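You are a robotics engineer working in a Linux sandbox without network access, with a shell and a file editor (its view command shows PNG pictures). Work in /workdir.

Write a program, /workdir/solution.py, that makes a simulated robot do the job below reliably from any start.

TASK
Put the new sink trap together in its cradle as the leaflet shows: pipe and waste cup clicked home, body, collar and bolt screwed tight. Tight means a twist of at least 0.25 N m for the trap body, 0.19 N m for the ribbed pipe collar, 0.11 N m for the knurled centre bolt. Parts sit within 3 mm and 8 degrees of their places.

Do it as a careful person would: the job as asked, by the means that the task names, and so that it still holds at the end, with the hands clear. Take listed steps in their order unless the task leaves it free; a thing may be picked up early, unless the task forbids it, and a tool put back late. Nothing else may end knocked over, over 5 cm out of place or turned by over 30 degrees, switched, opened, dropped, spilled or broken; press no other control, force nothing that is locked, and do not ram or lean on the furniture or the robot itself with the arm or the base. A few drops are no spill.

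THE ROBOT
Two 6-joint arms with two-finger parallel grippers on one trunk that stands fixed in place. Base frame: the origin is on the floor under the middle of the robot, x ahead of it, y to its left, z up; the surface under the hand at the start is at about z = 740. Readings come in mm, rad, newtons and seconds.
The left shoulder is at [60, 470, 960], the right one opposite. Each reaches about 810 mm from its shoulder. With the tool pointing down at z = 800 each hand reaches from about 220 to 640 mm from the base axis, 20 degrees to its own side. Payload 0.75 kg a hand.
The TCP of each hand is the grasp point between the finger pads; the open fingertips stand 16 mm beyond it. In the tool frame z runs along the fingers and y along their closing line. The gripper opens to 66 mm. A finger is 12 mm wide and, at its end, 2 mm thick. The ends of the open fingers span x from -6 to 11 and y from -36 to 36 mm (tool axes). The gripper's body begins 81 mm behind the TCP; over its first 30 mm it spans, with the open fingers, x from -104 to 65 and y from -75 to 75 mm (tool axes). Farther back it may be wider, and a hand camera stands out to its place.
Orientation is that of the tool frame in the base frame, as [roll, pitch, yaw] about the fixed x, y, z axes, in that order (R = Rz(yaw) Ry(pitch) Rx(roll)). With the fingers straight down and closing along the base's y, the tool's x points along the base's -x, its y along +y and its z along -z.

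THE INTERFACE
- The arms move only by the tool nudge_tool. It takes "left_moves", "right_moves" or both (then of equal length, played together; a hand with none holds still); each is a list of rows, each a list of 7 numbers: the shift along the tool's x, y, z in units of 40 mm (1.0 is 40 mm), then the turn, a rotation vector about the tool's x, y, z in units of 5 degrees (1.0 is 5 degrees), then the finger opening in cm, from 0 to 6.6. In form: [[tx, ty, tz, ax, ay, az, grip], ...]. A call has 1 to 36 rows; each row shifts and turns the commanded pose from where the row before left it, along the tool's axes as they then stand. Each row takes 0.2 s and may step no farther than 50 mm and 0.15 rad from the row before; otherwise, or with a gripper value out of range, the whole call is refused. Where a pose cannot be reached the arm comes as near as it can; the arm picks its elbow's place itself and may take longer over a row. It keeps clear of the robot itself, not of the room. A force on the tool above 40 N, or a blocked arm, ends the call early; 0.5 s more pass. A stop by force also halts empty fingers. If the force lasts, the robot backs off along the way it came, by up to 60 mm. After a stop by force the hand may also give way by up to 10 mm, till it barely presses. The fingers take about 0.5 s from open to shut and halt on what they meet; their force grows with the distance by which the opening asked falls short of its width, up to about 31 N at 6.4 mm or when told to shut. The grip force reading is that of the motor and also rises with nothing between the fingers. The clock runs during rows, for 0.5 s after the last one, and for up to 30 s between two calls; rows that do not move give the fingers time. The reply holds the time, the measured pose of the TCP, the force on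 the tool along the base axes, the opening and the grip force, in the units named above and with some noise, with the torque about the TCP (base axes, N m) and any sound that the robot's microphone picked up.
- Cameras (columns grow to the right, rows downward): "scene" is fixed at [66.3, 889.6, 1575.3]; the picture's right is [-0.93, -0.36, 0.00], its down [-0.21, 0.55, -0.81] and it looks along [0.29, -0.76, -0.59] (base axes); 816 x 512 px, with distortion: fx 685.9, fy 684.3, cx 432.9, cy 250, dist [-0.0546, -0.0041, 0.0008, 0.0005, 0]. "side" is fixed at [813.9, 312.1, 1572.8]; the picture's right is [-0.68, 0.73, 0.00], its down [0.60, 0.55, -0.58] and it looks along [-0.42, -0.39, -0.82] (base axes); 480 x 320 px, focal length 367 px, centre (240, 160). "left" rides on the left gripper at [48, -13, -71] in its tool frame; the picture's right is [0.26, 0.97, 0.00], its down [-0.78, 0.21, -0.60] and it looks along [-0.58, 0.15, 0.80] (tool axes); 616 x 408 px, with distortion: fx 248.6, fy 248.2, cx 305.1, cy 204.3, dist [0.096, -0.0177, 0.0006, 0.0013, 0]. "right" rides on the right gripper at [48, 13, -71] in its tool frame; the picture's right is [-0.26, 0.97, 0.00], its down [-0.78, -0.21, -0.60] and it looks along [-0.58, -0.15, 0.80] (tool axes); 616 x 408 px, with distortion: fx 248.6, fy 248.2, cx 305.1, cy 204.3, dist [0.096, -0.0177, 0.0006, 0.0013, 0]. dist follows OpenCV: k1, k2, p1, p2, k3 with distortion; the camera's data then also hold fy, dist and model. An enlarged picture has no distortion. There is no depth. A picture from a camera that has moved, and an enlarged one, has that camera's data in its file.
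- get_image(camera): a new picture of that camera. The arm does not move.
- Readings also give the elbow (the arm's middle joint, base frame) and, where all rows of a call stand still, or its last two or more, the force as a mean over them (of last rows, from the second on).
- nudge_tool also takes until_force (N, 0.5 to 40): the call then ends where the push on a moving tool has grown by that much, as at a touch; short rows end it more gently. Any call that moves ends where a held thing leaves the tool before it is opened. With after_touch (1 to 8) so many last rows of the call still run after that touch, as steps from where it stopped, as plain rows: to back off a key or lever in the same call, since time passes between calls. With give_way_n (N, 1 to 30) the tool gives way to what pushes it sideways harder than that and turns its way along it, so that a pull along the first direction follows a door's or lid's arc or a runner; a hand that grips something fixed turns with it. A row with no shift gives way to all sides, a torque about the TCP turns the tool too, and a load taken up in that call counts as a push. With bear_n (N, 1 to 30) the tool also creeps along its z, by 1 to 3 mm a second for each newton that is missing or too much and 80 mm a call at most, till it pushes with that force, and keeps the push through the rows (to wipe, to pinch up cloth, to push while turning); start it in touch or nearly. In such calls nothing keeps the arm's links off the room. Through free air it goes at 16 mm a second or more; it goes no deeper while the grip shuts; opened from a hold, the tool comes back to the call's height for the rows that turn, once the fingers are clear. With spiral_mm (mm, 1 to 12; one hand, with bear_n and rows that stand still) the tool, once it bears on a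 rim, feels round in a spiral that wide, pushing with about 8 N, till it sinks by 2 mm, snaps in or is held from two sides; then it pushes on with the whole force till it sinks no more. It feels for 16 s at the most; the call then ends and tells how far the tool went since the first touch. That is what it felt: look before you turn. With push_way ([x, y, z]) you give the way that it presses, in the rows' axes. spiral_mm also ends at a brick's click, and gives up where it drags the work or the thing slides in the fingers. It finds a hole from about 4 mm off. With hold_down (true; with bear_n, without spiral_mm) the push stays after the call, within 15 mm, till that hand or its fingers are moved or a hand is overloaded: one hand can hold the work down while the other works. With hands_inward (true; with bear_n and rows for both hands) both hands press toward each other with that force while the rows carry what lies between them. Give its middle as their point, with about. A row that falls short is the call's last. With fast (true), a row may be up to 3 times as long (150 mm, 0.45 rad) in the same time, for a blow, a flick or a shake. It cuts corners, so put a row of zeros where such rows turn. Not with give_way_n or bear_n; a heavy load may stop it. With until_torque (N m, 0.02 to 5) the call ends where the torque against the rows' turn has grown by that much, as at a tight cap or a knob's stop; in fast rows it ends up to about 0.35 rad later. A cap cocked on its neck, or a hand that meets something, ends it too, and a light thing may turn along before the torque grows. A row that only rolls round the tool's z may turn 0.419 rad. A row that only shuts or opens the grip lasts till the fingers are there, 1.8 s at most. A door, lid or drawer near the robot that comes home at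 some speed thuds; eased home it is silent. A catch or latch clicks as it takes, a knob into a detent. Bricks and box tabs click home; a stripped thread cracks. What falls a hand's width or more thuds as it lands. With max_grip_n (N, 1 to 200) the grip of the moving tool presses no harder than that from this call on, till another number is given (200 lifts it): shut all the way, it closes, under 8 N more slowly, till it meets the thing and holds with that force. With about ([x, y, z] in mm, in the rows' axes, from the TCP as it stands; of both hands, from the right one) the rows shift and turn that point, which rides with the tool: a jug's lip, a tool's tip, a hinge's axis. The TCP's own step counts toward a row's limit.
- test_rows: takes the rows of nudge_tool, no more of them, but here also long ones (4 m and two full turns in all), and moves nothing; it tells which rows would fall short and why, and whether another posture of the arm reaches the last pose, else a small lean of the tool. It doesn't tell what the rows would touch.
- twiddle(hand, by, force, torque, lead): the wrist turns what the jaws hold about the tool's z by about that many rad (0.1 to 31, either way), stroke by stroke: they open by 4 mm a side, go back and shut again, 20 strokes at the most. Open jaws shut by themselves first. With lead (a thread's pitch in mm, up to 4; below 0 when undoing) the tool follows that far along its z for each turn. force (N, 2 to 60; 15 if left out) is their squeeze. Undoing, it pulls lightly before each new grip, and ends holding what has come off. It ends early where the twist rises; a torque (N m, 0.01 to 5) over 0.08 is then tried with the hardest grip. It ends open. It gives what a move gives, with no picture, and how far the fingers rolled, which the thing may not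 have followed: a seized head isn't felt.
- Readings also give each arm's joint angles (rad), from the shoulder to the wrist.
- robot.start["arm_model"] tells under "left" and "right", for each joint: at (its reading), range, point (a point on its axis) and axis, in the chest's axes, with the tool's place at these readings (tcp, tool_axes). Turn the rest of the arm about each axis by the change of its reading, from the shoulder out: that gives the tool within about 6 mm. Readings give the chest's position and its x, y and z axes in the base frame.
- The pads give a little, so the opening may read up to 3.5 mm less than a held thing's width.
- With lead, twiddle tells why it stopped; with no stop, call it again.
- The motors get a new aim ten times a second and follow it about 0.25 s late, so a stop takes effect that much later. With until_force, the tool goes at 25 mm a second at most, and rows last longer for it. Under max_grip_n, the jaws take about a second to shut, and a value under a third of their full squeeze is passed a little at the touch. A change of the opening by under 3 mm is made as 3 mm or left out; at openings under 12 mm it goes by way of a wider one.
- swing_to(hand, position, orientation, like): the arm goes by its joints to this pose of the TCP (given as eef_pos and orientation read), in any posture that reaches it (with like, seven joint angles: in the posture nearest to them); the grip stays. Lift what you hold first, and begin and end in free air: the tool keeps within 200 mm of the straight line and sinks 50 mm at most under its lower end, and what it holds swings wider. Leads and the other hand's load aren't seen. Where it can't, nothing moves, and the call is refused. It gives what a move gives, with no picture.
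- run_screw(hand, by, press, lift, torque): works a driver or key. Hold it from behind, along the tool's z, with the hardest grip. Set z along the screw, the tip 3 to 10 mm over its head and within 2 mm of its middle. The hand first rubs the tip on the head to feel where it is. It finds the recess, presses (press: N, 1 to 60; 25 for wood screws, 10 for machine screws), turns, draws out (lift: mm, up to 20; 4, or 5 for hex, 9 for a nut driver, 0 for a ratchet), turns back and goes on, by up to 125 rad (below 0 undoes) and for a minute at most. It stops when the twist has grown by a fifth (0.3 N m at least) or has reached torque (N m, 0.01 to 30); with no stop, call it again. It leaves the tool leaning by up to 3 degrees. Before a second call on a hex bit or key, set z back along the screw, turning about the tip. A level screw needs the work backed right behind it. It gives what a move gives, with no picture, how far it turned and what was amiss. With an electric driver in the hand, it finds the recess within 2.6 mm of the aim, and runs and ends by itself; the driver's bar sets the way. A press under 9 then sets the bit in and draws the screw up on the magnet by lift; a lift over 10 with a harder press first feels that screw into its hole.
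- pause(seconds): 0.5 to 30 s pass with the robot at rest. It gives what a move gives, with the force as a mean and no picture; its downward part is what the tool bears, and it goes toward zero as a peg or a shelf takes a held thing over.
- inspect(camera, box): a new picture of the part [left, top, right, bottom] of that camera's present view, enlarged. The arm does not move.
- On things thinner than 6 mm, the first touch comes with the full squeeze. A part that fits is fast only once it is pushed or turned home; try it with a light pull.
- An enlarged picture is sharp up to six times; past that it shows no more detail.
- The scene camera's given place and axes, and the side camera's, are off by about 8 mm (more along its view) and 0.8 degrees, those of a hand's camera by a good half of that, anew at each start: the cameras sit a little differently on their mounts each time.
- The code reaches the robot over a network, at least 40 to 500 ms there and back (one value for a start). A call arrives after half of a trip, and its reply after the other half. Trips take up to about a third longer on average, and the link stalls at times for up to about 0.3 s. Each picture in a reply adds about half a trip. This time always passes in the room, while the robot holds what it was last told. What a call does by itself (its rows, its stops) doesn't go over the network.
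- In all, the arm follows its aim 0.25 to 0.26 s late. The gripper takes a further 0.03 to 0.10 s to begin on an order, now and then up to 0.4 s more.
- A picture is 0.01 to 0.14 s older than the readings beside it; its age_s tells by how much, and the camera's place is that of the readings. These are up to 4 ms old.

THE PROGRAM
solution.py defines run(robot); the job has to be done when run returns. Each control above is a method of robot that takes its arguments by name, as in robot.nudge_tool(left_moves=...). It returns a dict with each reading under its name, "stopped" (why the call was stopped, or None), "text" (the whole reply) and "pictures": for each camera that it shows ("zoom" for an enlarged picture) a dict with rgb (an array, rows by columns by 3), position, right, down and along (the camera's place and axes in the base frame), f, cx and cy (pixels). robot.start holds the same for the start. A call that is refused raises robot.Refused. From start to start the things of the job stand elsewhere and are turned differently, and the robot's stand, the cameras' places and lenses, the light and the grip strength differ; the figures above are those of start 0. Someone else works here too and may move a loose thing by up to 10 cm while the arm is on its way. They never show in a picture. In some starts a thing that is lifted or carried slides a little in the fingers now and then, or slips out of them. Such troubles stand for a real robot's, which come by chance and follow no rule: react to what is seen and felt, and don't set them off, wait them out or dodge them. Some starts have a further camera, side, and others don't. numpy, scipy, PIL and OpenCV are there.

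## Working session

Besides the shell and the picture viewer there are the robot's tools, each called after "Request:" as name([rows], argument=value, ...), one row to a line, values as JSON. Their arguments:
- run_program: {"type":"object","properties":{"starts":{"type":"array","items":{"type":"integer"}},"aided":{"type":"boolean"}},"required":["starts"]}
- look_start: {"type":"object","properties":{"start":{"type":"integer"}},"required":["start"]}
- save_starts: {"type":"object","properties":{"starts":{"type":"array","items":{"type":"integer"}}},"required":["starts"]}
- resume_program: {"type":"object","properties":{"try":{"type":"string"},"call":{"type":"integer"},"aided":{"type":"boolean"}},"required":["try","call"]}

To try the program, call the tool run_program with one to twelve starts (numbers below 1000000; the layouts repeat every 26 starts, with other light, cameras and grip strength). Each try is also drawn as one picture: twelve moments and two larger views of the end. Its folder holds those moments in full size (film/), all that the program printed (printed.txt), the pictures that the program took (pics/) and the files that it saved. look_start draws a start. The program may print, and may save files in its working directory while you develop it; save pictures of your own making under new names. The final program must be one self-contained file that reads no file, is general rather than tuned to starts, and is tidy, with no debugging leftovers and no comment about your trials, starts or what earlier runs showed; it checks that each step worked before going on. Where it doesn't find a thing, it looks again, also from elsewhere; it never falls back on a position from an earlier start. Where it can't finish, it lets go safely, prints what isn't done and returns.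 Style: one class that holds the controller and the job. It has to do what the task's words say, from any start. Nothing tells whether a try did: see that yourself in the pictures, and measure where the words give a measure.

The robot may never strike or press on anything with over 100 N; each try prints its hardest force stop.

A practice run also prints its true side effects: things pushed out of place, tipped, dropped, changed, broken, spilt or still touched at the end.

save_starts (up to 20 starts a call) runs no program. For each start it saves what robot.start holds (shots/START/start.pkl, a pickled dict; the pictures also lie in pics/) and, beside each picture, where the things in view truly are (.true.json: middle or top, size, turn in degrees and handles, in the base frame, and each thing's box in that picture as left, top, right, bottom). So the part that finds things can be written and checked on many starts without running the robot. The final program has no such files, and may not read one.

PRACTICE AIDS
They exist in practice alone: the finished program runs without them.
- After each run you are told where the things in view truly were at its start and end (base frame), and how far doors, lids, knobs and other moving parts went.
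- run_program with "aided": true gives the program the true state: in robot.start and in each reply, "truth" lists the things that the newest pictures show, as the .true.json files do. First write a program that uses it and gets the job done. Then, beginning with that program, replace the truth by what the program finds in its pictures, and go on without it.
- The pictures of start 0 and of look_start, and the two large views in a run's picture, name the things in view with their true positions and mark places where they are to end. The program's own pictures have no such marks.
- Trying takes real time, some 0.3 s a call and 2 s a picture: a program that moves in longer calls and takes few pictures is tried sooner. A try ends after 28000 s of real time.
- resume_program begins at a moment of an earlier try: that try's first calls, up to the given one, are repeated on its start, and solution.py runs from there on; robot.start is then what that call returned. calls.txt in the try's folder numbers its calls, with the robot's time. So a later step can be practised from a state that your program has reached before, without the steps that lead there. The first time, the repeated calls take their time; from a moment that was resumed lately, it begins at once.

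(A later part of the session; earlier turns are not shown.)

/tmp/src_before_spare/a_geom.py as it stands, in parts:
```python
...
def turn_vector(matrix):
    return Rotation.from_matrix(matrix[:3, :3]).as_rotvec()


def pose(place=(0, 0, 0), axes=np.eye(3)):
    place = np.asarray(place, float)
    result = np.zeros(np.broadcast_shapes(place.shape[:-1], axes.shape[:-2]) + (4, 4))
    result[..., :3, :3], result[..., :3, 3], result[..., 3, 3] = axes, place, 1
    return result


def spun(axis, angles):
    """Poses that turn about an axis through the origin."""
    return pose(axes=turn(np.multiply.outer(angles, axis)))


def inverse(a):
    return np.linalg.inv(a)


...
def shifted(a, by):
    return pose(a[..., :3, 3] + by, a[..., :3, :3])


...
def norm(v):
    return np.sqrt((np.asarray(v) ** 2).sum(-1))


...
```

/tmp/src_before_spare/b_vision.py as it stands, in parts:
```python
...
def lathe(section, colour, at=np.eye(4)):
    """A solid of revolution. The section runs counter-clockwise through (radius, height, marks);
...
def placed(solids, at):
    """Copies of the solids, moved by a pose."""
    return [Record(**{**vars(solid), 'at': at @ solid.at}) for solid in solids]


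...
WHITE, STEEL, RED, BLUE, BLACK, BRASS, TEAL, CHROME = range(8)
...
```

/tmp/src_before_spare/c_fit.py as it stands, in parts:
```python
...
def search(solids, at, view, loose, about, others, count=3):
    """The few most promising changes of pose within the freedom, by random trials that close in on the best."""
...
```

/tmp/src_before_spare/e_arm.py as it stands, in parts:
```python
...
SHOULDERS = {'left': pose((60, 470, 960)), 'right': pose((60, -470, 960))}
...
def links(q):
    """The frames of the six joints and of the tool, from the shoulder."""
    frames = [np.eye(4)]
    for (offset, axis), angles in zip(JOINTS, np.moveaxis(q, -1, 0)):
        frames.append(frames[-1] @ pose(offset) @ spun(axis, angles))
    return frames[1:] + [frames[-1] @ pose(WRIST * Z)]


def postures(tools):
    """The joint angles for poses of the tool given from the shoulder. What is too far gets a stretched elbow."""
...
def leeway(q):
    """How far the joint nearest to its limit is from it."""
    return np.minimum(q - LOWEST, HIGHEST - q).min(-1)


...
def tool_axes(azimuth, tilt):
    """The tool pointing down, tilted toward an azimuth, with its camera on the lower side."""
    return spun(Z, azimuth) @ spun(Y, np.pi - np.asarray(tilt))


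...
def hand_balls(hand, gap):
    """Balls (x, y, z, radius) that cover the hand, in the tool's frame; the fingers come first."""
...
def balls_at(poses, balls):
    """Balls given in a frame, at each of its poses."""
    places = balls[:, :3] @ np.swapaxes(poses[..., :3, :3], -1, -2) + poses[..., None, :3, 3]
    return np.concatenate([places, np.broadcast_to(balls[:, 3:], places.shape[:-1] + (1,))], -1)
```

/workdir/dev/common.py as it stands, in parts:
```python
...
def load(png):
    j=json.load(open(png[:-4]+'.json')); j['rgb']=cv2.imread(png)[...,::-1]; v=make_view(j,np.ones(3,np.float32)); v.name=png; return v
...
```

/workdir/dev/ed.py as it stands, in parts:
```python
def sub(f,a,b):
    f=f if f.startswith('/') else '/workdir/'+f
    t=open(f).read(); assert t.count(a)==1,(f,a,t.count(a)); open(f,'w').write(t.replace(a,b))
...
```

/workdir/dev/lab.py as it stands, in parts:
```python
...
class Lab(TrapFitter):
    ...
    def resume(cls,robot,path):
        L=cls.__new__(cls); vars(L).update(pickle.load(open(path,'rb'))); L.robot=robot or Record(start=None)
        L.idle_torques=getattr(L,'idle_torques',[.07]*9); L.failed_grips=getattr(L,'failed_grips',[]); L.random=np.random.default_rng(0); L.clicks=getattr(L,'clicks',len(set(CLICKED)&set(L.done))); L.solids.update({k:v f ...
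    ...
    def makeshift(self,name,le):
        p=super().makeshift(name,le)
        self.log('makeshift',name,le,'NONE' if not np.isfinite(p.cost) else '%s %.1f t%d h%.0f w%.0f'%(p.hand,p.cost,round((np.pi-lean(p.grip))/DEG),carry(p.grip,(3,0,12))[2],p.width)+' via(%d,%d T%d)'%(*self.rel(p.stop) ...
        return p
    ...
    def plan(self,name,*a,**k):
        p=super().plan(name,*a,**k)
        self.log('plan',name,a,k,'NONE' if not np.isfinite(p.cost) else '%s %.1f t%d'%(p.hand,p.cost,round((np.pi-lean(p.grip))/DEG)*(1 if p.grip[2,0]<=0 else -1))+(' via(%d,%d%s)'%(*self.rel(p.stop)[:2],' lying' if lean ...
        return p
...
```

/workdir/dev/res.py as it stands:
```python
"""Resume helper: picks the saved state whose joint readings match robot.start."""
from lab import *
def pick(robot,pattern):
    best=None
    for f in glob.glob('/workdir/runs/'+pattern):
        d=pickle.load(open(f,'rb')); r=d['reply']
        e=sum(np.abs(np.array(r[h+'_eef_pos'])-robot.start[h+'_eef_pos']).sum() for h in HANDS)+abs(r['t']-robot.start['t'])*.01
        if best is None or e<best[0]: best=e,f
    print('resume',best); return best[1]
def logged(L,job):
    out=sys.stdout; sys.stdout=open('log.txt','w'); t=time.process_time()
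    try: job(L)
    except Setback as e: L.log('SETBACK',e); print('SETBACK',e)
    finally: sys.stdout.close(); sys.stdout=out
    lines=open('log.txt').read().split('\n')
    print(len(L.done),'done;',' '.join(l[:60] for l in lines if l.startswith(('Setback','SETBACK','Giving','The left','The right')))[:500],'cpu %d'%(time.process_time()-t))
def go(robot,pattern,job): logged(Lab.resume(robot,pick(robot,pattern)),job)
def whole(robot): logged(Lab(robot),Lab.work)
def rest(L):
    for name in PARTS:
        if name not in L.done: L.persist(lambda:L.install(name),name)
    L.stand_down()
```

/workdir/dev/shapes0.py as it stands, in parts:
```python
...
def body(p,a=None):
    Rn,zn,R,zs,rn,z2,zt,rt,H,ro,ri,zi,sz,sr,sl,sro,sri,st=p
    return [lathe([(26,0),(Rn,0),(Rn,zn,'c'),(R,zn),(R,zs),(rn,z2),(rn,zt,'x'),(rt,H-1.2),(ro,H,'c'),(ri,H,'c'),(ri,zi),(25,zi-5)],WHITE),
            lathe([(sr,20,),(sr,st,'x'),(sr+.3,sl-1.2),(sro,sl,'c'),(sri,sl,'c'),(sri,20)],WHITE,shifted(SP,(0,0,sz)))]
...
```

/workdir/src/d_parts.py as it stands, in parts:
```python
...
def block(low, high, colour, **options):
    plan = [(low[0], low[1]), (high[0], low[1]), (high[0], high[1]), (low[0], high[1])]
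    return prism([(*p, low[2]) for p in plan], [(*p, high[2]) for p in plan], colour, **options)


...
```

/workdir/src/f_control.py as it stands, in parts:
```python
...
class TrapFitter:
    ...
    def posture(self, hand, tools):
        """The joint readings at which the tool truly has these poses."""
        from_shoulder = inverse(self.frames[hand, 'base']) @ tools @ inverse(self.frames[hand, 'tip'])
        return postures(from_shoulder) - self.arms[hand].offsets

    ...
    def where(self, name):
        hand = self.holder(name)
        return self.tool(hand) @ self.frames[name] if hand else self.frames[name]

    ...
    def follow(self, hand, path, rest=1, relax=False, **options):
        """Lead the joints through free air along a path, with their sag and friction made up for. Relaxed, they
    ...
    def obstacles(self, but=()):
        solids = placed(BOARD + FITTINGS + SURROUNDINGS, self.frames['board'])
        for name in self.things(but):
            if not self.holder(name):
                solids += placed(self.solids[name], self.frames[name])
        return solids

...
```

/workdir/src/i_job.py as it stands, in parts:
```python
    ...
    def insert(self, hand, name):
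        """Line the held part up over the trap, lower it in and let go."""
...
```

```bash
cd /workdir && ls runs/079_start4/film; grep -l "robot's body" runs/*/log.txt | xargs -I{} sh -c 'echo {} $(grep -c "robot.s body" {})'; grep -h "out of reach" runs/07*/log.txt runs/06*/log.txt | sed 's/.*(row [0-9]*: //; s/;.*//' | sort | uniq -c; sed -n 1,58p src/e_arm.py
```

```text
00_0s.png
01_12s.png
02_28s.png
03_61s.png
04_75s.png
05_94s.png
06_122s.png
07_147s.png
08_180s.png
09_204s.png
10_230s.png
11_249s.png
runs/077_start194/log.txt 2
runs/079_start4/log.txt 9
runs/079_start9/log.txt 1
     12 the arm would meet the robot's body


# ---------------------------------------------------------------- the arms

HANDS = ('left', 'right')
OTHER = {'left': 'right', 'right': 'left'}
SHOULDERS = {'left': pose((60, 470, 960)), 'right': pose((60, -470, 960))}
JOINT_SIGNS = {'left': np.array([-1, 1, 1, -1, 1, -1]), 'right': np.ones(6)}
JOINTS = (((0, 0, 0), Z), ((0, 0, 0), Y), ((60, 0, 300), Y), ((0, 0, 300), Z), ((0, 0, 0), Y), ((0, 0, 0), Z))
UPPER_ARM, CRANK, FOREARM, WRIST = np.hypot(60, 300), np.arctan2(60, 300), 300.0, 199.8
# The limits keep the elbow from stretching out and the wrist from straightening, where the arm loses its way.
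LOWEST = np.array([-2.2, -1.6, CRANK + 0.27, -2.95, 0.17, -2.95])
HIGHEST = np.array([2.2, 1.2, 2.9, 2.95, 2.1, 2.95])
STIFFNESS = np.array([43, 265, 227, 10.4, 37, 10.4])  # N m / rad
OPEN = 66.0
NUDGES = np.stack(np.meshgrid(*[np.arange(-20, 21) * 0.4] * 3), -1).reshape(-1, 3)
# What speaks against setting a part down on its way, and from where on a plan counts as hard.
DETOUR, HARD = 3.0, 11.0


def links(q):
    """The frames of the six joints and of the tool, from the shoulder."""
    frames = [np.eye(4)]
    for (offset, axis), angles in zip(JOINTS, np.moveaxis(q, -1, 0)):
        frames.append(frames[-1] @ pose(offset) @ spun(axis, angles))
    return frames[1:] + [frames[-1] @ pose(WRIST * Z)]


def postures(tools):
    """The joint angles for poses of the tool given from the shoulder. What is too far gets a stretched elbow."""
    wrist = tools[..., :3, 3] - WRIST * tools[..., :3, 2]
    span = np.minimum(norm(wrist), UPPER_ARM + FOREARM)
    slope = np.arctan2(norm(wrist[..., :2]), wrist[..., 2])
    upper, lower = (np.arccos(np.clip((a * a + span * span - b * b) / (2 * a * span), -1, 1))
                    for a, b in ((UPPER_ARM, FOREARM), (FOREARM, UPPER_ARM)))
    rest = spun(Y, -slope - lower) @ spun(Z, -heading(wrist)) @ tools
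    return np.stack([heading(wrist), slope - upper - CRANK, upper + lower + CRANK, heading(rest[..., :3, 2]),
                     lean(rest), np.arctan2(rest[..., 2, 1], -rest[..., 2, 0])], -1)


def leeway(q):
    """How far the joint nearest to its limit is from it."""
    return np.minimum(q - LOWEST, HIGHEST - q).min(-1)


def slack(q, sides):
    """How far a joint's aim lies from its angle: the sag under the arm's weight, and the friction that the joint
    has to overcome toward the side (-1 to 1) to which it is moving."""
    frames = links(q)
    elbow, wrist, tool = (norm(frames[i][..., :2, 3]) * np.sign(np.cos(heading(frames[i][..., :3, 3]) - q[..., 0]))
                          for i in (2, 4, 6))
    load = (7.6 * elbow + 8.3 * wrist + 3.75 * tool) / 1000
    sag, friction = np.zeros_like(q), np.ones_like(q) * (2.7, 8.0, 6.5, 2.5, 2.7, 2.5)
    sag[..., 1], sag[..., 2] = -5.5 - 2.85 * load, -6
    friction[..., 1] += 1.6 * load
    return (sag + friction * sides) / 1000
```

View /workdir/runs/079_start4/film.png

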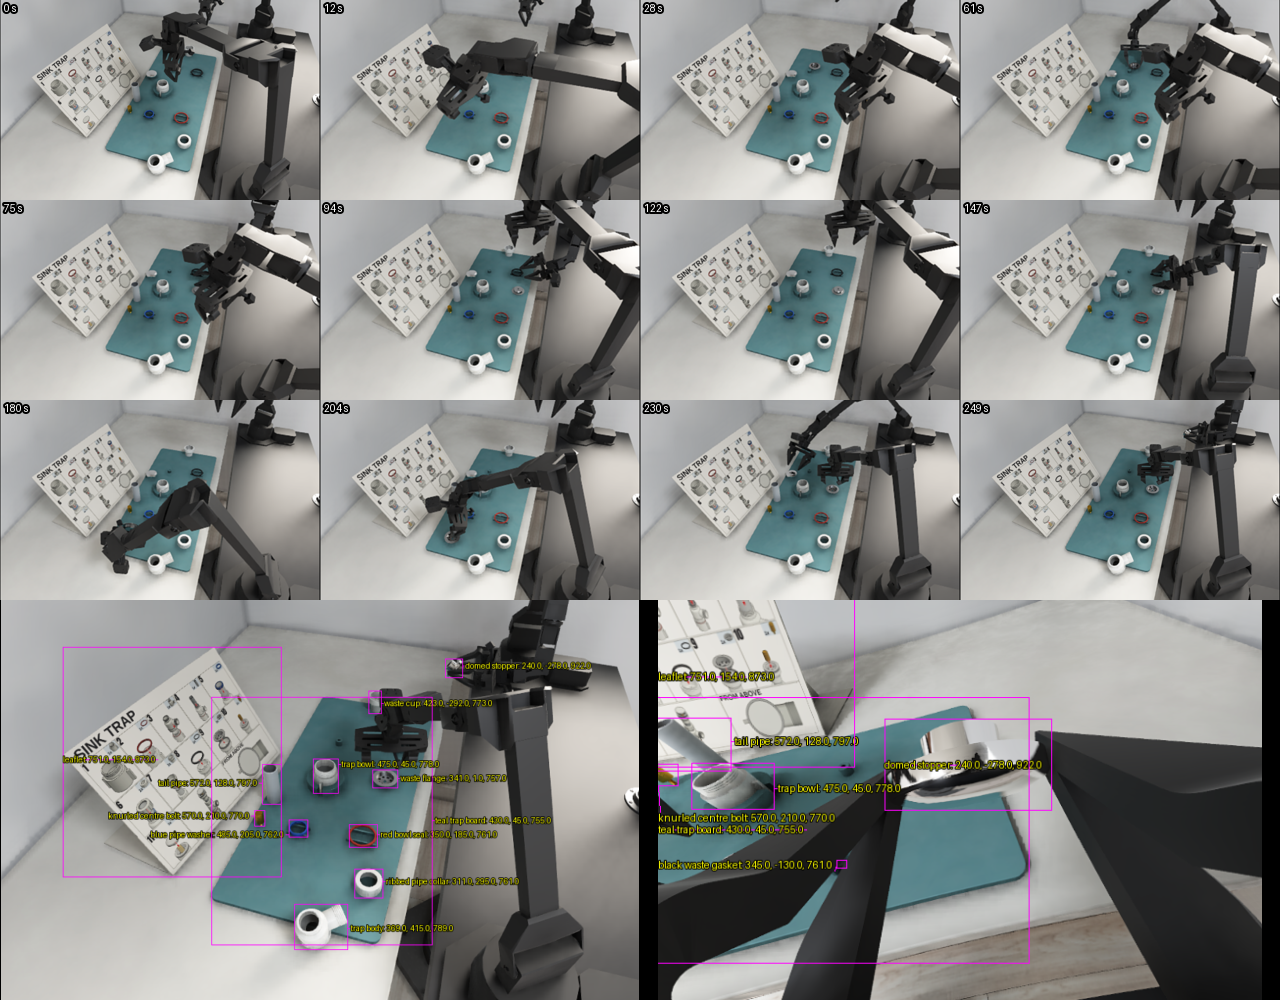

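```bash
cd /workdir && grep -n -B3 -A4 "robot's body" runs/077_start194/log.txt | cut -c1-200; sed -n '38,41p;120,122p' runs/079_start4/calls.txt | cut -c1-260; cat > dev/t_body.py <<'EOF'
from lab import *
for f in sorted(glob.glob('/workdir/runs/079_start4/at_*recover.pkl'))+sorted(glob.glob('/workdir/runs/077_start194/at_*recover.pkl')):
    L=Lab.resume(None,f)
    for h in HANDS:
        F=[SHOULDERS[h]@x for x in links(L.arms[h].q)]
        print(f[-30:],h,'q',L.arms[h].q,'elbow',F[2][:3,3].round(),'wrist',F[4][:3,3].round(),'tcp',F[6][:3,3].round(),'x',F[6][:3,0])
EOF
cd dev; python t_body.py
```

```text
90-  65   124 ===== body
91-  65   124 plan body (False,) {} left 2.9 t-50
92-  67   132   see body left 0.57 n543 st7.9 at [-179.4   16.1    0.6] tilt [-0.1  0.4] yaw 26.3 #57
93:  68   134   ! left hand out of reach, approached as far as the arm can: row 3 (row 3: the arm would meet the robot's body; short by 6.0 mm and 0.0 rad)
94-  69   134   see body left 0.56 n539 st1.8 at [-179.1   16.1    0.5] tilt [-0.1  0.3] yaw 26.3 #58
95:  70   135   ! left hand out of reach, approached as far as the arm can: row 1 (row 1: the arm would meet the robot's body; short by 7.0 mm and 0.0 rad)
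96-  79   143   settle False 11.7/26.3 11.6/26.1 11.6/25.9 11.6/25.8 11.6/25.6 11.5/25.4 11.4/25.2 11.4/25.1 11.3/24.9 [-11.   -2.4  24.8] 0.3deg
97-Setback: the fingers did not get round the body.
98-  80   145 RECOVER body
99-  82   151   see body left 0.75 n428 st0.3 at [-179.1   17.     1.3] tilt [-0.1  0.3] yaw 26.2 #59
38 69.9 s nudge_tool
39 70.0 s get_image
40 70.2 s inspect
41 71.0 s nudge_tool
120 247.3 s nudge_tool
121 247.4 s inspect
122 249.2 s nudge_tool
rt4/at_0048_flange_recover.pkl left q [-0.43 -0.67  2.07  0.07  1.63  0.15] elbow [ -65.  527. 1233.] wrist [ 204.  404. 1283.] tcp [ 230.  408. 1085.] x [-0.84  0.54 -0.1 ]
rt4/at_0048_flange_recover.pkl right q [ 1.44  0.64  1.81 -1.72  1.08  2.39] elbow [  90. -244. 1164.] wrist [114. -56. 931.] tcp [298.   0. 875.] x [-0.25 -0.12 -0.96]
rt4/at_0052_flange_recover.pkl left q [-1.    0.07  1.41  0.06  1.38  0.1 ] elbow [ 104.  401. 1255.] wrist [ 266.  149. 1282.] tcp [ 305.  110. 1090.] x [-0.42  0.87 -0.27]
rt4/at_0052_flange_recover.pkl right q [ 1.44  0.58  1.82 -1.54  0.96 -0.22] elbow [  88. -257. 1178.] wrist [114. -56. 957.] tcp [286.  -5. 869.] x [ 0.51 -0.46  0.72]
rt4/at_0055_flange_recover.pkl left q [-1.    0.07  1.41  0.06  1.38  0.1 ] elbow [ 104.  401. 1255.] wrist [ 266.  150. 1282.] tcp [ 305.  110. 1090.] x [-0.42  0.87 -0.27]
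rt4/at_0055_flange_recover.pkl right q [ 1.43  0.6   1.67 -1.26  1.09 -0.85] elbow [  90. -253. 1173.] wrist [122. -26. 979.] tcp [294. -14. 878.] x [ 0.51 -0.11  0.85]
rt4/at_0058_flange_recover.pkl left q [-1.37  0.61  1.67  1.27  1.02  0.66] elbow [ 104.  254. 1172.] wrist [151.  30. 977.] tcp [319.  16. 872.] x [0.52 0.32 0.79]
rt4/at_0058_flange_recover.pkl right q [ 1.08  0.    1.46 -0.07  1.44 -0.02] elbow [  89. -416. 1260.] wrist [ 228. -152. 1292.] tcp [ 263. -116. 1099.] x [-0.43 -0.87 -0.24]
rt4/at_0061_flange_recover.pkl left q [-1.37  0.61  1.67  1.27  1.02  0.66] elbow [ 104.  253. 1171.] wrist [150.  30. 975.] tcp [318.  17. 869.] x [0.52 0.31 0.79]
rt4/at_0061_flange_recover.pkl right q [ 1.08 -0.02  1.48 -0.06  1.41 -0.01] elbow [  85. -423. 1261.] wrist [ 226. -160. 1294.] tcp [ 262. -118. 1102.] x [-0.44 -0.86 -0.27]
rt4/at_0088_flange_recover.pkl left q [ 0.06  0.65  1.8  -1.14  1.04 -0.79] elbow [ 288.  484. 1163.] wrist [481. 496. 933.] tcp [501. 341. 809.] x [ 0.03 -0.62  0.78]
rt4/at_0088_flange_recover.pkl right q [ 1.08 -0.02  1.49 -0.06  1.41 -0.01] elbow [  85. -423. 1261.] wrist [ 226. -160. 1292.] tcp [ 262. -119. 1100.] x [-0.44 -0.86 -0.27]
t4/at_0120_stopper_recover.pkl left q [-1.02  0.62  1.52 -0.09  0.66  0.45] elbow [ 177.  280. 1169.] wrist [ 310.   65. 1007.] tcp [336.   3. 819.] x [-0.14  0.94 -0.33]
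t4/at_0120_stopper_recover.pkl right q [ 1.69  0.16  2.61 -1.33  1.44 -0.46] elbow [  47. -363. 1247.] wrist [  35. -257.  966.] tcp [ 230. -268.  925.] x [0.21 0.09 0.97]
rt194/at_0063_body_recover.pkl left q [-0.97  0.45  1.49  0.21  1.25 -1.78] elbow [ 165.  317. 1204.] wrist [ 323.   86. 1096.] tcp [351. 114. 900.] x [-0.72 -0.66 -0.2 ]
rt194/at_0063_body_recover.pkl right q [ 0.53  0.62  1.58  1.56  0.64 -1.98] elbow [ 253. -356. 1168.] wrist [ 461. -233.  991.] tcp [512. -65. 895.] x [-0.13 -0.46 -0.88]
rt194/at_0080_body_recover.pkl left q [-1.33  0.37  1.86  0.92  1.13  1.04] elbow [  99.  311. 1219.] wrist [ 156.   81. 1035.] tcp [296. 116. 896.] x [0.67 0.18 0.72]
rt194/at_0080_body_recover.pkl right q [ 0.53  0.62  1.58  1.56  0.63 -1.98] elbow [ 253. -356. 1169.] wrist [ 461. -233.  991.] tcp [512. -65. 895.] x [-0.13 -0.46 -0.88]
```

```bash
cd /workdir && cat > solution.py <<'EOF'
import sys; sys.path.insert(0,'/workdir/dev')
from res import *
def run(robot):
    L=Lab(robot); L.log=lambda *a:None; rng=np.random.default_rng(0); out=[]
    for hand in HANDS:
        q=L.posture(hand,PARKED[hand]); L.follow(hand,np.linspace(L.arms[hand].q,q,12))
    for hand,side in zip(HANDS,(1,-1)):
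        n=0
        while n<130:
            tool=pose((rng.uniform(150,380),side*rng.uniform(-60,480),rng.uniform(760,900)))@tool_axes(rng.uniform(-1.6,1.6),rng.uniform(0,1.35))@spun(Z,rng.choice([0,np.pi])+rng.normal()*.4)
            tools=np.array([shifted(tool,k*np.array([6,0,7.]) if n%2 else k*10*Z) for k in range(24,-1,-1)])
            qs=postures(inverse(SHOULDERS[hand])@tools)
            if leeway(qs).min()<0: continue
            wrist=(SHOULDERS[hand]@links(qs[-1])[4])[:3,3]
            if wrist[0]>250: continue
            n+=1
            lead=np.linspace(L.arms[hand].q,qs[0],9)[:-1]
            st=np.r_[links(lead)[6],links(qs)[6]]; steps=inverse(st[:-1])@st[1:]
            rows=[[*(s[:3,3]/40),*(turn_vector(s)/(5*DEG)),6.6] for s in steps]
            try: text=robot.test_rows(**{hand+'_moves':rows})['text']
            except robot.Refused as e: text='REFUSED '+str(e)
            out.append((hand,np.r_[lead,qs][1:],text))
    pickle.dump(out,open('probe.pkl','wb')); print(*[o[2][:300] for o in out[:4]],sep='\n')
EOF
```

```text
(no output)
```

Request:
run_program(starts=[4])

```text
start 4: the program ran to its end; ended at 19 s after 262 calls; force stops 0; side effects: none; picture: runs/080_start4/film.png
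truly, at the start (base frame, mm): red bowl seal middle [350.0, 185.0, 761.0], turned -90.0 degrees; blue pipe washer middle [485.0, 205.0, 762.0], turned -90.0 degrees; black waste gasket middle [345.0, -130.0, 761.0], turned -90.0 degrees; waste flange middle [469.0, -149.0, 757.0], turned 106.0 degrees; domed stopper middle [563.0, -48.0, 761.0], turned -176.0 degrees; trap body middle [369.0, 415.0, 789.0], turned -142.0 degrees; tail pipe middle [572.0, 128.0, 797.0], turned 69.0 degrees; ribbed pipe collar middle [311.0, 295.0, 761.0], turned 163.0 degrees; waste cup middle [423.0, -292.0, 773.0], turned -24.0 degrees; knurled centre bolt middle [570.0, 210.0, 770.0], turned -49.0 degrees; trap bowl middle [475.0, 45.0, 778.0], turned -90.0 degrees; teal trap board middle [430.0, 45.0, 755.0], turned -90.0 degrees; leaflet middle [751.0, 154.0, 873.0], turned -99.0 degrees
truly, at the end (base frame, mm): red bowl seal middle [350.0, 185.0, 761.0], turned -90.0 degrees; blue pipe washer middle [485.0, 205.0, 762.0], turned -90.0 degrees; black waste gasket middle [345.0, -130.0, 761.0], turned -90.0 degrees; waste flange middle [469.0, -149.0, 757.0], turned 106.0 degrees; domed stopper middle [563.0, -48.0, 761.0], turned -176.0 degrees; trap body middle [369.0, 415.0, 789.0], turned -142.0 degrees; tail pipe middle [572.0, 128.0, 797.0], turned 69.0 degrees; ribbed pipe collar middle [311.0, 295.0, 761.0], turned 163.0 degrees; waste cup middle [423.0, -292.0, 773.0], turned -24.0 degrees; knurled centre bolt middle [570.0, 210.0, 770.0], turned -49.0 degrees
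left hand would fall short: row 27, 28, 29, 30, 31, 32 (row 27: the arm would meet the robot's body; short by 11.0 mm and 0.0 rad; no clear posture reaches the last pose from here)
every row is in reach
every row is in reach
left hand would fall short: row 31, 32 (row 31: the arm would meet the robot's body; short by 3.0 mm and 0.0 rad; another posture of the arm reaches the last pose)
```

```bash
cd /workdir/dev && cat > t_body2.py <<'EOF'
from lab import *
import re, collections
from scipy.optimize import minimize, differential_evolution
out=pickle.load(open('/workdir/runs/080_start4/probe.pkl','rb'))
print(collections.Counter(re.sub(r'\d+','',re.sub(r'.*\(row \d+: |;.*','',o[2]))[:50] for o in out))
def balls(hand,q):
    F=links(q); S=SHOULDERS[hand]
    return np.concatenate([balls_at(S@F[6],hand_balls(hand,66)),balls_at(S@F[2],np.array([(0,0,z,36) for z in range(0,300,55)]))],-2)
hit,free=[],[]
for hand,qs,text in out:
    m=re.search(r"\(row (\d+): the arm would meet the robot's body; short by ([\d.]+) mm and ([\d.]+)",text)
    if m:
        k=int(m[1])-1
        if k>9:
            step=norm(links(qs[k])[6][:3,3]-links(qs[k-1])[6][:3,3]); u=np.clip(1-float(m[2])/step,0,1)
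            hit.append((hand,qs[k-1]*(1-u)+qs[k]*u))
    elif 'every row' in text: free.append((hand,qs[-1]))
print(len(hit),len(free))
H=np.array([balls(*h) for h in hit]); Fr=np.array([balls(*h) for h in free])
import itertools
def dist(B,lo,hi):
    p=np.abs(B[...,:3]*[1,1,1]); p=B[...,:3].copy(); p[...,1]=np.abs(p[...,1])
    d=np.maximum(lo-p,p-hi); return (norm(np.maximum(d,0))+np.minimum(d.max(-1),0)-B[...,3])
for h,B in list(zip(hit,H))[:40]:
    F=[SHOULDERS[h[0]]@x for x in links(h[1])]; print(h[0][0],'wrist',F[4][:3,3].round(),'tcp',F[6][:3,3].round(),'xz %.1f'%F[6][2,0],'lowx',B[(B[:,0]-B[:,3]+B[:,2]-B[:,3]).argmin()].round())
def cost(p):
    lo,hi=np.array([-300,-1000,0]),p
    a=dist(H,lo,hi).min(-1); b=dist(Fr,lo,hi).min(-1)
    return np.abs(a).sum()+np.maximum(-b,0).sum()
r=differential_evolution(cost,[(50,300),(100,900),(700,1000)],seed=0); print(r.x,r.fun/len(H))
print(np.sort(dist(H,np.array([-300,-1000,0]),r.x).min(-1)).round()); print(np.sort(dist(Fr,np.array([-300,-1000,0]),r.x).min(-1)).round()[:20])
pickle.dump((hit,free),open('/tmp/body.pkl','wb'))
EOF
python t_body2.py
```

```text
Counter({'every row is in reach': 145, "the arm would meet the robot's body": 115})
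115 145
l wrist [105. 212. 993.] tcp [158. 334. 845.] xz -0.6 lowx [113. 252. 867.  15.]
l wrist [138. 232. 885.] tcp [324. 224. 813.] xz -0.9 lowx [138. 232. 885.  38.]
l wrist [148. 222. 992.] tcp [232. 249. 813.] xz 0.4 lowx [115. 201. 885.  33.]
l wrist [ 209.  220. 1036.] tcp [211. 231. 837.] xz 0.0 lowx [180. 216. 821.   1.]
l wrist [126. 235. 981.] tcp [212. 328. 827.] xz 0.6 lowx [103. 243. 870.  33.]
l wrist [ 148.  103. 1026.] tcp [211. 137. 840.] xz -0.3 lowx [161. 151. 860.   8.]
l wrist [198. 245. 972.] tcp [241. 412. 870.] xz 0.8 lowx [187. 277. 863.  33.]
l wrist [ 104.  150. 1015.] tcp [171. 253. 858.] xz 0.5 lowx [ 85. 216. 915.  21.]
l wrist [ 47.  31. 941.] tcp [176. 160. 859.] xz -0.9 lowx [ 46.  31. 941.  38.]
l wrist [ 209.  452. 1033.] tcp [236. 355. 861.] xz 0.5 lowx [171. 467. 926.  33.]
l wrist [ 73. 138. 975.] tcp [201. 241. 862.] xz 0.7 lowx [113. 126. 868.  33.]
l wrist [ 50. 138. 963.] tcp [233.  73. 917.] xz 1.0 lowx [108. 127. 866.  33.]
l wrist [ 60. 111. 961.] tcp [167. -50. 911.] xz 0.9 lowx [118.  79. 868.  33.]
l wrist [126.   0. 977.] tcp [256.  95. 859.] xz 0.8 lowx [158. -12. 868.  33.]
l wrist [191. 608. 908.] tcp [280. 446. 832.] xz 0.9 lowx [224. 577. 803.  33.]
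l wrist [140. 158. 982.] tcp [283. 225. 860.] xz 0.8 lowx [155. 156. 869.  33.]
l wrist [ 156.  348. 1011.] tcp [236. 444. 856.] xz 0.6 lowx [137. 348. 899.  33.]
l wrist [ 85.  50. 977.] tcp [210.  22. 823.] xz -0.6 lowx [118.  17. 852.  15.]
l wrist [ 182.  226. 1008.] tcp [215. 335. 844.] xz 0.5 lowx [185. 338. 822.   1.]
l wrist [ 193.  226. 1004.] tcp [221. 291. 818.] xz -0.3 lowx [193. 313. 805.   1.]
l wrist [ 54. 254. 972.] tcp [200. 132. 909.] xz 0.9 lowx [ 96. 225. 869.  33.]
l wrist [151. -33. 999.] tcp [241.   4. 824.] xz 0.4 lowx [147. -81. 895.  33.]
l wrist [ 147.  353. 1060.] tcp [183. 344. 864.] xz 0.2 lowx [ 93. 391. 967.  33.]
l wrist [ 151.   79. 1052.] tcp [152.  98. 853.] xz 0.1 lowx [117. 101. 838.   1.]
l wrist [ 87.  50. 971.] tcp [267.  23. 890.] xz 0.9 lowx [126.  47. 864.  33.]
l wrist [136.  12. 918.] tcp [258. 148. 837.] xz -0.9 lowx [135.  12. 918.  38.]
l wrist [155. 621. 997.] tcp [247. 473. 898.] xz 0.9 lowx [180. 602. 887.  33.]
l wrist [237.  20. 937.] tcp [329.  71. 767.] xz 0.5 lowx [205.  27. 827.  33.]
l wrist [ 66. 166. 973.] tcp [248. 182. 892.] xz 0.9 lowx [107. 155. 867.  33.]
l wrist [ 62.   1. 981.] tcp [187.  99. 860.] xz 0.8 lowx [ 86.  -5. 870.  33.]
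l wrist [123. 299. 997.] tcp [210. 356. 826.] xz 0.5 lowx [ 89. 303. 888.  33.]
l wrist [ 197.  437. 1007.] tcp [317. 371. 861.] xz 0.6 lowx [182. 413. 896.  33.]
l wrist [ 29. 213. 985.] tcp [176. 222. 850.] xz 0.7 lowx [ 33. 211. 870.  33.]
l wrist [128.  45. 972.] tcp [300.  79. 877.] xz 0.8 lowx [155.  85. 868.  33.]
l wrist [ 22. 123. 983.] tcp [159.  42. 863.] xz 0.8 lowx [ 29. 106. 870.  33.]
l wrist [144.  -5. 974.] tcp [269.  -1. 818.] xz 0.5 lowx [142. -51. 870.  33.]
l wrist [ 153.  358. 1046.] tcp [204. 408. 859.] xz 0.3 lowx [ 99. 355. 945.  33.]
l wrist [ 190.  418. 1027.] tcp [216. 354. 839.] xz 0.3 lowx [184. 344. 823.   1.]
l wrist [ 170.  234. 1051.] tcp [175. 235. 851.] xz 0.0 lowx [ 90. 233. 969.  33.]
l wrist [230. 315. 966.] tcp [257. 397. 787.] xz 0.4 lowx [196. 288. 860.  33.]
[174.61 877.88 835.83] 6.319105984454964
[-19. -17. -11.  -9.  -8.  -7.  -7.  -6.  -6.  -6.  -5.  -5.  -4.  -4.  -4.  -4.  -3.  -3.  -3.  -3.  -3.  -2.  -2.  -2.  -2.  -2.  -2.  -2.  -2.  -2.  -2.
  -2.  -1.  -1.  -1.  -1.  -1.  -1.  -1.  -1.  -1.  -1.  -1.  -0.  -0.  -0.  -0.  -0.  -0.  -0.  -0.   0.   0.   0.   0.   0.   0.   0.   0.   0.   0.   0.
   0.   1.   1.   1.   1.   1.   1.   1.   1.   1.   1.   1.   1.   1.   1.   1.   2.   2.   2.   2.   2.   2.   2.   3.   3.   4.   4.   4.   4.   4.   4.
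   4.   4.   4.   4.   5.   5.   5.   5.   9.  10.  10.  14.  18.  23.  23.  25.  28.  30.  30.  38.  50.  79.]
[-13. -13. -11.  -7.  -5.  -5.  -4.  -4.  -3.  -3.  -2.  -2.  -1.  -1.  -0.   0.   0.   0.   1.   1.]
```

```bash
cd /workdir/dev && cat >> t_body2.py <<'EOF'
d=dist(H,np.array([-300,-1000,0]),r.x).min(-1)
for i in np.argsort(-d)[:15]:
    h=hit[i]; F=[SHOULDERS[h[0]]@x for x in links(h[1])]; B=H[i]; e=norm(np.abs(B[:,:2])-(60,470))-B[:,3]
    print('OUT',h[0][0],d[i].round(),'q',h[1],'wrist',F[4][:3,3].round(),'tcp',F[6][:3,3].round(),'post',e.min().round(),B[e.argmin()].round())
e=(norm(np.abs(Fr[...,:2])-(60,470))-Fr[...,3]+np.where(Fr[...,2]>1020,999,0)).min(-1); print('OUT free',np.sort(e)[:10])
EOF
python t_body2.py | grep OUT; grep -n -A22 "^def clearance" ../src/*.py | cut -d- -f3-
```

```text
OUT r 79.0 q [-0.85 -0.19  2.71  0.99  1.35  1.78] wrist [ 177. -602. 1021.] tcp [ 259. -448.  925.] post -33.0 [  62. -472. 1266.   36.]
OUT l 50.0 q [-0.3  -0.26  2.76  0.14  0.43  2.43] wrist [ 214.  422. 1026.] tcp [259. 421. 831.] post -22.0 [  73.  466. 1221.   36.]
OUT l 38.0 q [-0.12 -0.34  2.78 -0.85  0.67 -1.69] wrist [ 209.  452. 1033.] tcp [236. 355. 861.] post -28.0 [  52.  471. 1221.   36.]
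OUT l 30.0 q [-1.08  0.15  2.62  1.14  1.5   1.2 ] wrist [160. 280. 969.] tcp [286. 429. 925.] post 67.0 [ 108.  379. 1248.   36.]
OUT l 30.0 q [-0.9  -0.21  2.79  0.87  0.93  0.88] wrist [ 156.  348. 1011.] tcp [236. 444. 856.] post -32.0 [  58.  473. 1266.   36.]
OUT l 28.0 q [-0.24 -0.23  2.85 -2.43  0.27 -0.85] wrist [ 197.  437. 1007.] tcp [317. 371. 861.] post -25.0 [  49.  473. 1266.   36.]
OUT r 25.0 q [ 1.4  -0.2   2.81 -1.06  0.93  2.67] wrist [  87. -320. 1008.] tcp [ 223. -350.  866.] post -34.0 [  60. -472. 1266.   36.]
OUT l 23.0 q [-0.88 -0.41  2.77  0.48  0.87  1.61] wrist [ 153.  358. 1046.] tcp [204. 408. 859.] post -24.0 [  68.  461. 1181.   36.]
OUT r 23.0 q [ 0.86 -0.06  2.69 -0.74  1.06 -0.89] wrist [ 183. -326. 1002.] tcp [ 231. -450.  854.] post 5.0 [  87. -439. 1263.   36.]
OUT l 18.0 q [ 1.01 -0.06  2.73 -0.94  1.31 -0.3 ] wrist [155. 621. 997.] tcp [247. 473. 898.] post 5.0 [  82.  505. 1263.   36.]
OUT r 14.0 q [ 0.73 -0.01  2.66 -0.67  0.91  2.21] wrist [ 207. -338.  996.] tcp [ 234. -445.  829.] post 21.0 [ 103. -432. 1261.   36.]
OUT l 10.0 q [-0.22 -0.08  2.76  0.51  0.45  1.29] wrist [226. 433. 995.] tcp [247. 471. 800.] post 1.0 [  96.  462. 1264.   36.]
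OUT l 10.0 q [-0.93 -0.47  2.75  0.18  0.73  2.62] wrist [ 147.  353. 1060.] tcp [183. 344. 864.] post -34.0 [  61.  469. 1183.   36.]
OUT r 9.0 q [ 0.51 -0.28  2.74 -0.03  0.65  0.9 ] wrist [ 204. -390. 1032.] tcp [ 211. -390.  832.] post -25.0 [  69. -465. 1222.   36.]
OUT r 5.0 q [ 1.37  0.25  2.27 -0.87  1.04  0.2 ] wrist [ 121. -169.  993.] tcp [ 243. -226.  846.] post 95.0 [  86. -341. 1236.   36.]
OUT free [ 80.35  88.59  88.79  90.76  91.41  93.16  94.21 101.01 102.18 110.89]
../src/e_arm.py:107:def clearance(balls, solids, far=60.0):
    """How far each ball (x, y, z, radius) is from the nearest solid; far at the most."""
    flat = balls.reshape(-1, 4)
    result = np.full(len(flat), far)
    for solid in solids:
        near = norm(flat[:, :3] - carry(solid.at, solid.middle)) - flat[:, 3] < solid.radius + result
        points = carry(inverse(solid.at), flat[near, :3])
        if solid.planes is not None:
            away = (points @ solid.normals.T - solid.planes).max(1)
        else:
            offsets = np.c_[norm(points[:, :2]), points[:, 2]][:, None] - solid.corners
            share = np.clip((offsets * solid.sides).sum(-1) / (solid.sides ** 2).sum(-1), 0, 1)
            below = offsets[..., 1] < 0
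            leftward = offsets[..., 1] * solid.sides[:, 0] > offsets[..., 0] * solid.sides[:, 1]
            inside = ((below != np.roll(below, -1, 1)) & (leftward != below)).sum(1) % 2
            away = norm(offsets - share[..., None] * solid.sides).min(1) * (1 - 2 * inside)
        result[near] = np.minimum(result[near], away - flat[near, 3])
    return result.reshape(balls.shape[:-1])


def balls_at(poses, balls):
    """Balls given in a frame, at each of its poses."""
    places = balls[:, :3] @ np.swapaxes(poses[..., :3, :3], -1, -2) + poses[..., None, :3, 3]
```

```bash
cd /workdir/dev && cat >> t_body2.py <<'EOF'
def total(B,p):
    d=np.stack([norm(np.abs(B[...,:2])-(60,470))-p[2],B[...,2]-p[3]],-1)
    post=norm(np.maximum(d,0))+np.minimum(d.max(-1),0)-B[...,3]
    return np.minimum(dist(B,np.array([-300,-1000,0]),np.array([p[0],1000,p[1]])),post).min(-1)
r=differential_evolution(lambda p:np.abs(total(H,p)).sum()+np.maximum(-total(Fr,p),0).sum(),[(50,300),(700,1000),(20,140),(850,1150)],seed=0); print('FIT',r.x,r.fun/len(H))
print('FIT',np.sort(total(H,r.x)).round()[-25:]); print('FIT',np.sort(total(Fr,r.x)).round()[:20])
for p in ((178,838,85,1020),(178,838,90,1050)):
    print('FIT',p,np.sort(total(H,p)).round()[-15:],np.sort(total(Fr,p)).round()[:25])
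EOF
python t_body2.py | grep -A1 FIT
```

```text
FIT [174.05 835.41  94.69 916.42] 3.707469672145024
FIT [ 3.  3.  3.  4.  4.  4.  4.  5.  5.  5.  5.  5.  5.  5.  6.  6.  6.  6.  6.  6.  7.  7.  9. 10. 11.]
FIT [-13. -12. -11.  -6.  -6.  -5.  -4.  -4.  -3.  -3.  -2.  -2.  -1.  -1.  -1.   0.   1.   1.   1.   1.]
FIT (178, 838, 85, 1020) [ 1.  1.  1.  1.  1.  2.  2.  3.  3.  5.  6.  7.  8. 10. 20.] [-17. -15. -14. -10.  -9.  -8.  -7.  -7.  -7.  -6.  -5.  -4.  -4.  -4.  -3.  -3.  -3.  -3.  -2.  -2.  -2.  -2.  -2.  -2.  -1.]
FIT (178, 838, 90, 1050) [ 0.  1.  1.  1.  1.  1.  2.  2.  2.  3.  3.  5.  6. 10. 15.] [-27. -17. -16. -15. -14. -10. -10.  -9.  -8.  -7.  -7.  -7.  -6.  -4.  -4.  -4.  -4.  -3.  -3.  -3.  -2.  -2.  -2.  -2.  -2.]
```

```bash
cd /workdir && python - <<'EOF'
import sys; sys.path.insert(0,'/workdir/dev')
from ed import *
sub('src/e_arm.py',"JOINT_SIGNS = {","""# The robot's own stand, and the feet of the arms on it.
STAND = [block((-200, -700, 600), (176, 700, 837), BLACK)] + [
    lathe([(0, -130), (100, -130), (100, -35), (0, -35)], BLACK, shoulder) for shoulder in SHOULDERS.values()]
JOINT_SIGNS = {""")
sub('src/f_control.py',"solids = placed(BOARD + FITTINGS + SURROUNDINGS, self.frames['board'])","solids = STAND + placed(BOARD + FITTINGS + SURROUNDINGS, self.frames['board'])")
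EOF
grep -n -A8 "^def lathe" src/b_vision.py | head -12; grep -l Fake dev/*.py; ls -t dev/*.py | head -12 | tr '\n' ' '
```

```text
5:def lathe(section, colour, at=np.eye(4)):
6-    """A solid of revolution. The section runs counter-clockwise through (radius, height, marks);
7-    'c' marks a crease that shows as an edge, 'x' a face after it whose outline is not to be trusted."""
8-    corners = np.array([c[:2] for c in section], float)
9-    marks = [c[2] if len(c) > 2 else '' for c in section]
10-    sides = np.roll(corners, -1, 0) - corners
11-    middle = np.array([0, (corners[:, 1].min() + corners[:, 1].max()) / 2])
12-    return Record(corners=corners, sides=sides, normals=unit(sides[:, ::-1] * (1, -1)), planes=None,
13-                  crease=np.array(['c' in m for m in marks]), plain=np.array(['x' not in m for m in marks]),
--
50:def lathe_outline(solid, eye, spacing):
51-    """Points, tangents and outward normals of a lathe's edges, in its own frame, and whether they are contour."""
dev/fake.py
dev/t_fake.py
dev/t_body2.py dev/t_body.py dev/t_drop.py dev/lab.py dev/t_ms.py dev/fake.py dev/x_bolt.py dev/t_askew.py dev/t_held.py dev/logged.py dev/res.py dev/t_servo7.py 
```

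```bash
cd /workdir && cat dev/t_fake.py; cat > dev/t_194.py <<'EOF'
from lab import *
L=Lab.resume(None,'/workdir/runs/077_start194/at_0065_body.pkl'); L.plan('body')
L=Lab.resume(None,'/workdir/runs/079_start4/at_0052_flange_recover.pkl'); L.failed_grips=[]; L.makeshift('flange',2)
EOF
cd dev; python t_194.py
```

```text
import sys; sys.path.insert(0,'/workdir/dev')
from fake import *
import io,contextlib
class R: 
    class Refused(Exception): pass
for s in map(int,sys.argv[1:]):
    r=R(); r.start=pickle.load(open(f'/workdir/shots/{s}/start.pkl','rb')); t0=time.process_time()
    L=Fake(r); lay=layout(s)
    def fb():
        b=lay['trap']; yaw=(lay['board']['yaw']+90)*DEG
        L.assume('board',pose((*b['centre'][:2],750),turn(yaw*Z)),freedom(1,0)); L.assume('trap',L.frames['board'],freedom(1,0))
    def sv(names):
        for n in names:
            t=lay[n]; A=turn(t['yaw']*DEG*Z)@turn(t['tilt']*DEG*Y) 
            if n=='body' and t['tilt']>30: A=turn(t['yaw']*DEG*Z)@turn(t['tilt']*DEG*X)
            mid=SHAPES[n][0].middle+(14.5*X if n=='body' else 0)
            L.assume(n,pose(np.array(t['centre'])-A@mid,A),freedom(1,1))
            L.frames[n][2,3]+=t['foot_top_z'][0]-L.corners(n)[:,2].min()
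    L.find_board=fb; L.survey=sv; L.find=lambda n:None
    buf=io.StringIO()
    with contextlib.redirect_stdout(buf): L.work()
    ls=buf.getvalue().split('\n'); open(f'/tmp/fake_{s}.txt','w').write(buf.getvalue())
    print(s,'cpu%d'%(time.process_time()-t0),' | '.join(l[11:].replace(' (False,) {}','').replace('plan ','') if l[:4].strip().isdigit() else l for l in ls if ('ASIDE' in l or 'NOWAY' in l or ('plan' in l and '(False,) {}' in l and ('via' in l or 'NONE' in l or float(l.split()[-2])>8)) or (l and not l[:4].strip().isdigit())))[:600],flush=True)
  65   124 plan body () {} left 3.0 t-20
  52    96 makeshift flange 2 left 9.8 t130 h5 w42 via(43,276 T75)
```

```bash
cd /workdir/dev && (OMP_NUM_THREADS=1 python t_fake.py $(seq 0 12) > /tmp/fa.txt 2>&1 & OMP_NUM_THREADS=1 python t_fake.py $(seq 13 25) > /tmp/fb.txt 2>&1; wait); cat /tmp/fa.txt /tmp/fb.txt | cut -c1-260
```

```text
Still running in the background as job /tmp/bash_jobs.1000/bab54ab04852 (pid 13845).
```

```bash
cat /tmp/bash_jobs.1000/bab54ab04852/stdout
```

```text
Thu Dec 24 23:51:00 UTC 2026
0 cpu36 The trap is put together.
1 cpu45 The trap is put together.
2 cpu37 The trap is put together.
3 cpu51 ASIDE bolt | The trap is put together.
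4 cpu46 The trap is put together.
5 cpu36 ASIDE pipe | The trap is put together.
6 cpu117 ASIDE stopper | body left 17.6 t80 via(-47,284 lying) | body right 8.7 t-50 via(-165,-315) | The trap is put together.
7 cpu45 The trap is put together.
8 cpu43 The trap is put together.
9 cpu37 The trap is put together.
10 cpu33 The trap is put together.
11 cpu32 The trap is put together.
12 cpu29 The trap is put together.
13 cpu42 ASIDE pipe | The trap is put together.
14 cpu40 The trap is put together.
15 cpu31 The trap is put together.
16 cpu29 The trap is put together.
17 cpu52 The trap is put together.
18 cpu39 The trap is put together.
19 cpu55 ASIDE pipe | The trap is put together.
20 cpu43 bolt right 8.4 t65 | The trap is put together.
21 cpu44 The trap is put together.
22 cpu36 The trap is put together.
23 cpu38 The trap is put together.
24 cpu35 The trap is put together.
25 cpu44 The trap is put together.
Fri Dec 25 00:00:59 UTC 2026
```

```bash
cd /workdir && cat src/*.py > solution.py && grep -n '.\{121,\}' solution.py; python -m pyflakes solution.py 2>&1 | head; python -c "import ast;ast.parse(open('solution.py').read())"; diff -r /tmp/src_before_spare src | grep '^[>]' | cut -c1-125; cp -r src /tmp/src_v2; md5sum solution.py
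```

```text
python3.13: No module named pyflakes
> # Further handles (height, width) for parts that have fallen badly.
> HANDLES = {'pipe': ((15, 32), (47, 32)), 'flange': ((4, 42.4),), 'bolt': ((19, 18), (26, 18))}
> # The robot's own stand, and the feet of the arms on it.
> STAND = [block((-200, -700, 600), (176, 700, 837), BLACK)] + [
>     lathe([(0, -130), (100, -130), (100, -35), (0, -35)], BLACK, shoulder) for shoulder in SHOULDERS.values()]
>                                   held=None, width=0) for hand in HANDS}
>         solids = STAND + placed(BOARD + FITTINGS + SURROUNDINGS, self.frames['board'])
>         upright = attitudes(solid, 0, 0), [(10, 45), (65, 105), (150, 180)]
>     def grips(name, height=None):
>         height = height or part.height
>             kinds = [(pose((0, side * radius, height + rise)) @ tool_axes(0, tilt) @ pose((-8, 0, -part.depth)),
>             kinds = [(pose(height * Z) @ tool_axes(0, tilt) @ pose(offset), cost + 0.5 * tilt ** 2)
>     def either_way(name, costs):
>         """The costs of leaving a part somewhere, given that all but the body may end turned any way about its axis."""
>         return costs if name == 'body' else costs.min(-1, keepdims=True)
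> 
>     @staticmethod
>     def taking_costs(self, hand, name, grips, solids, leniency=0):
>         """What speaks against each of some grips for taking a part now; those like a failed one cost more."""
>         costs = self.handling_costs(hand, name, self.where(name), grips, solids, leniency=leniency)
>         for way in (entry[2] for entry in self.failed_grips if entry[:2] == (name, hand)):
>             costs += 2 * np.exp(-(norm(grips[..., :3, 2] - way) / 0.3) ** 2)
>         return costs
> 
>         if lean(now) > 120 * DEG:
>             # What is upside down can't be turned right over at once, so it is stood on its edge and tips onward.
>             stops += [shifted(axes, spot) for spot in spots[:3] for axes in attitudes(SHAPES[name][0], 60, 80)[::3]]
>             return kinds + first + self.either_way(name, second)
>         taking = np.array([self.taking_costs(hand, name, grips, now) for hand in HANDS])
>         return Record(cost=costs.min(), hand=HANDS[side], grip=grips[tuple(index)], stop=stop,
>                       width=PARTS[name].width, leniency=0)
> 
>     def makeshift(self, name, leniency):
>         """A plan for a part that can't be taken in the usual way: by any handle and with so many mm less to spare, to
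>         a free place where it is as upright as can be."""
>         part, at, solids, best = PARTS[name], self.where(name), self.obstacles([name]), Record(cost=np.inf)
>         for hand, (height, width) in itertools.product(HANDS, [(part.height, part.width), *HANDLES.get(name, ())]):
>             grips, kinds = self.grips(name, height)
>             taking = kinds + self.taking_costs(hand, name, grips, solids, leniency)
>             taking[np.isinf(self.awkwardness(hand, at @ grips, width, placed(SHAPES[name], at), -2))] = np.inf
>             usable = np.isfinite(taking).any(-1)
>             for stop in self.stops(name) if usable.any() else []:
>                 leaving = self.handling_costs(hand, name, stop, grips[usable], solids, leniency=leniency)
>                 costs = taking[usable] + self.either_way(name, leaving) + 4 * lean(stop)
>                 if costs.min() < best.cost:
>                     grip = grips[usable][np.unravel_index(costs.argmin(), costs.shape)]
>                     best = Record(cost=costs.min(), hand=hand, grip=grip, stop=stop, width=width, leniency=leniency)
>         return best
>     def close_on(self, hand, name, width=None):
>         width = width or PARTS[name].width
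>     def take(self, name, plan):
>         """Pick a part up as planned, unless a close look shows that it lies otherwise than was planned for."""
>         hand, grip, arm = plan.hand, plan.grip, self.arms[plan.hand]
>             if np.isinf(self.taking_costs(hand, name, grip[None], self.obstacles([name]), plan.leniency)[0]):
>         self.close_on(hand, name, plan.width)
>         arm.held, arm.width = name, plan.width
>             for leniency in (2, 3.5):
>                 plan = plan if np.isfinite(plan.cost) else self.makeshift(name, leniency)
>             self.take(name, plan)
>         if arm.held and arm.gap < max(arm.width - 8, 1):
71135ea7ab6714c827549ef3d19393c8  solution.py
```

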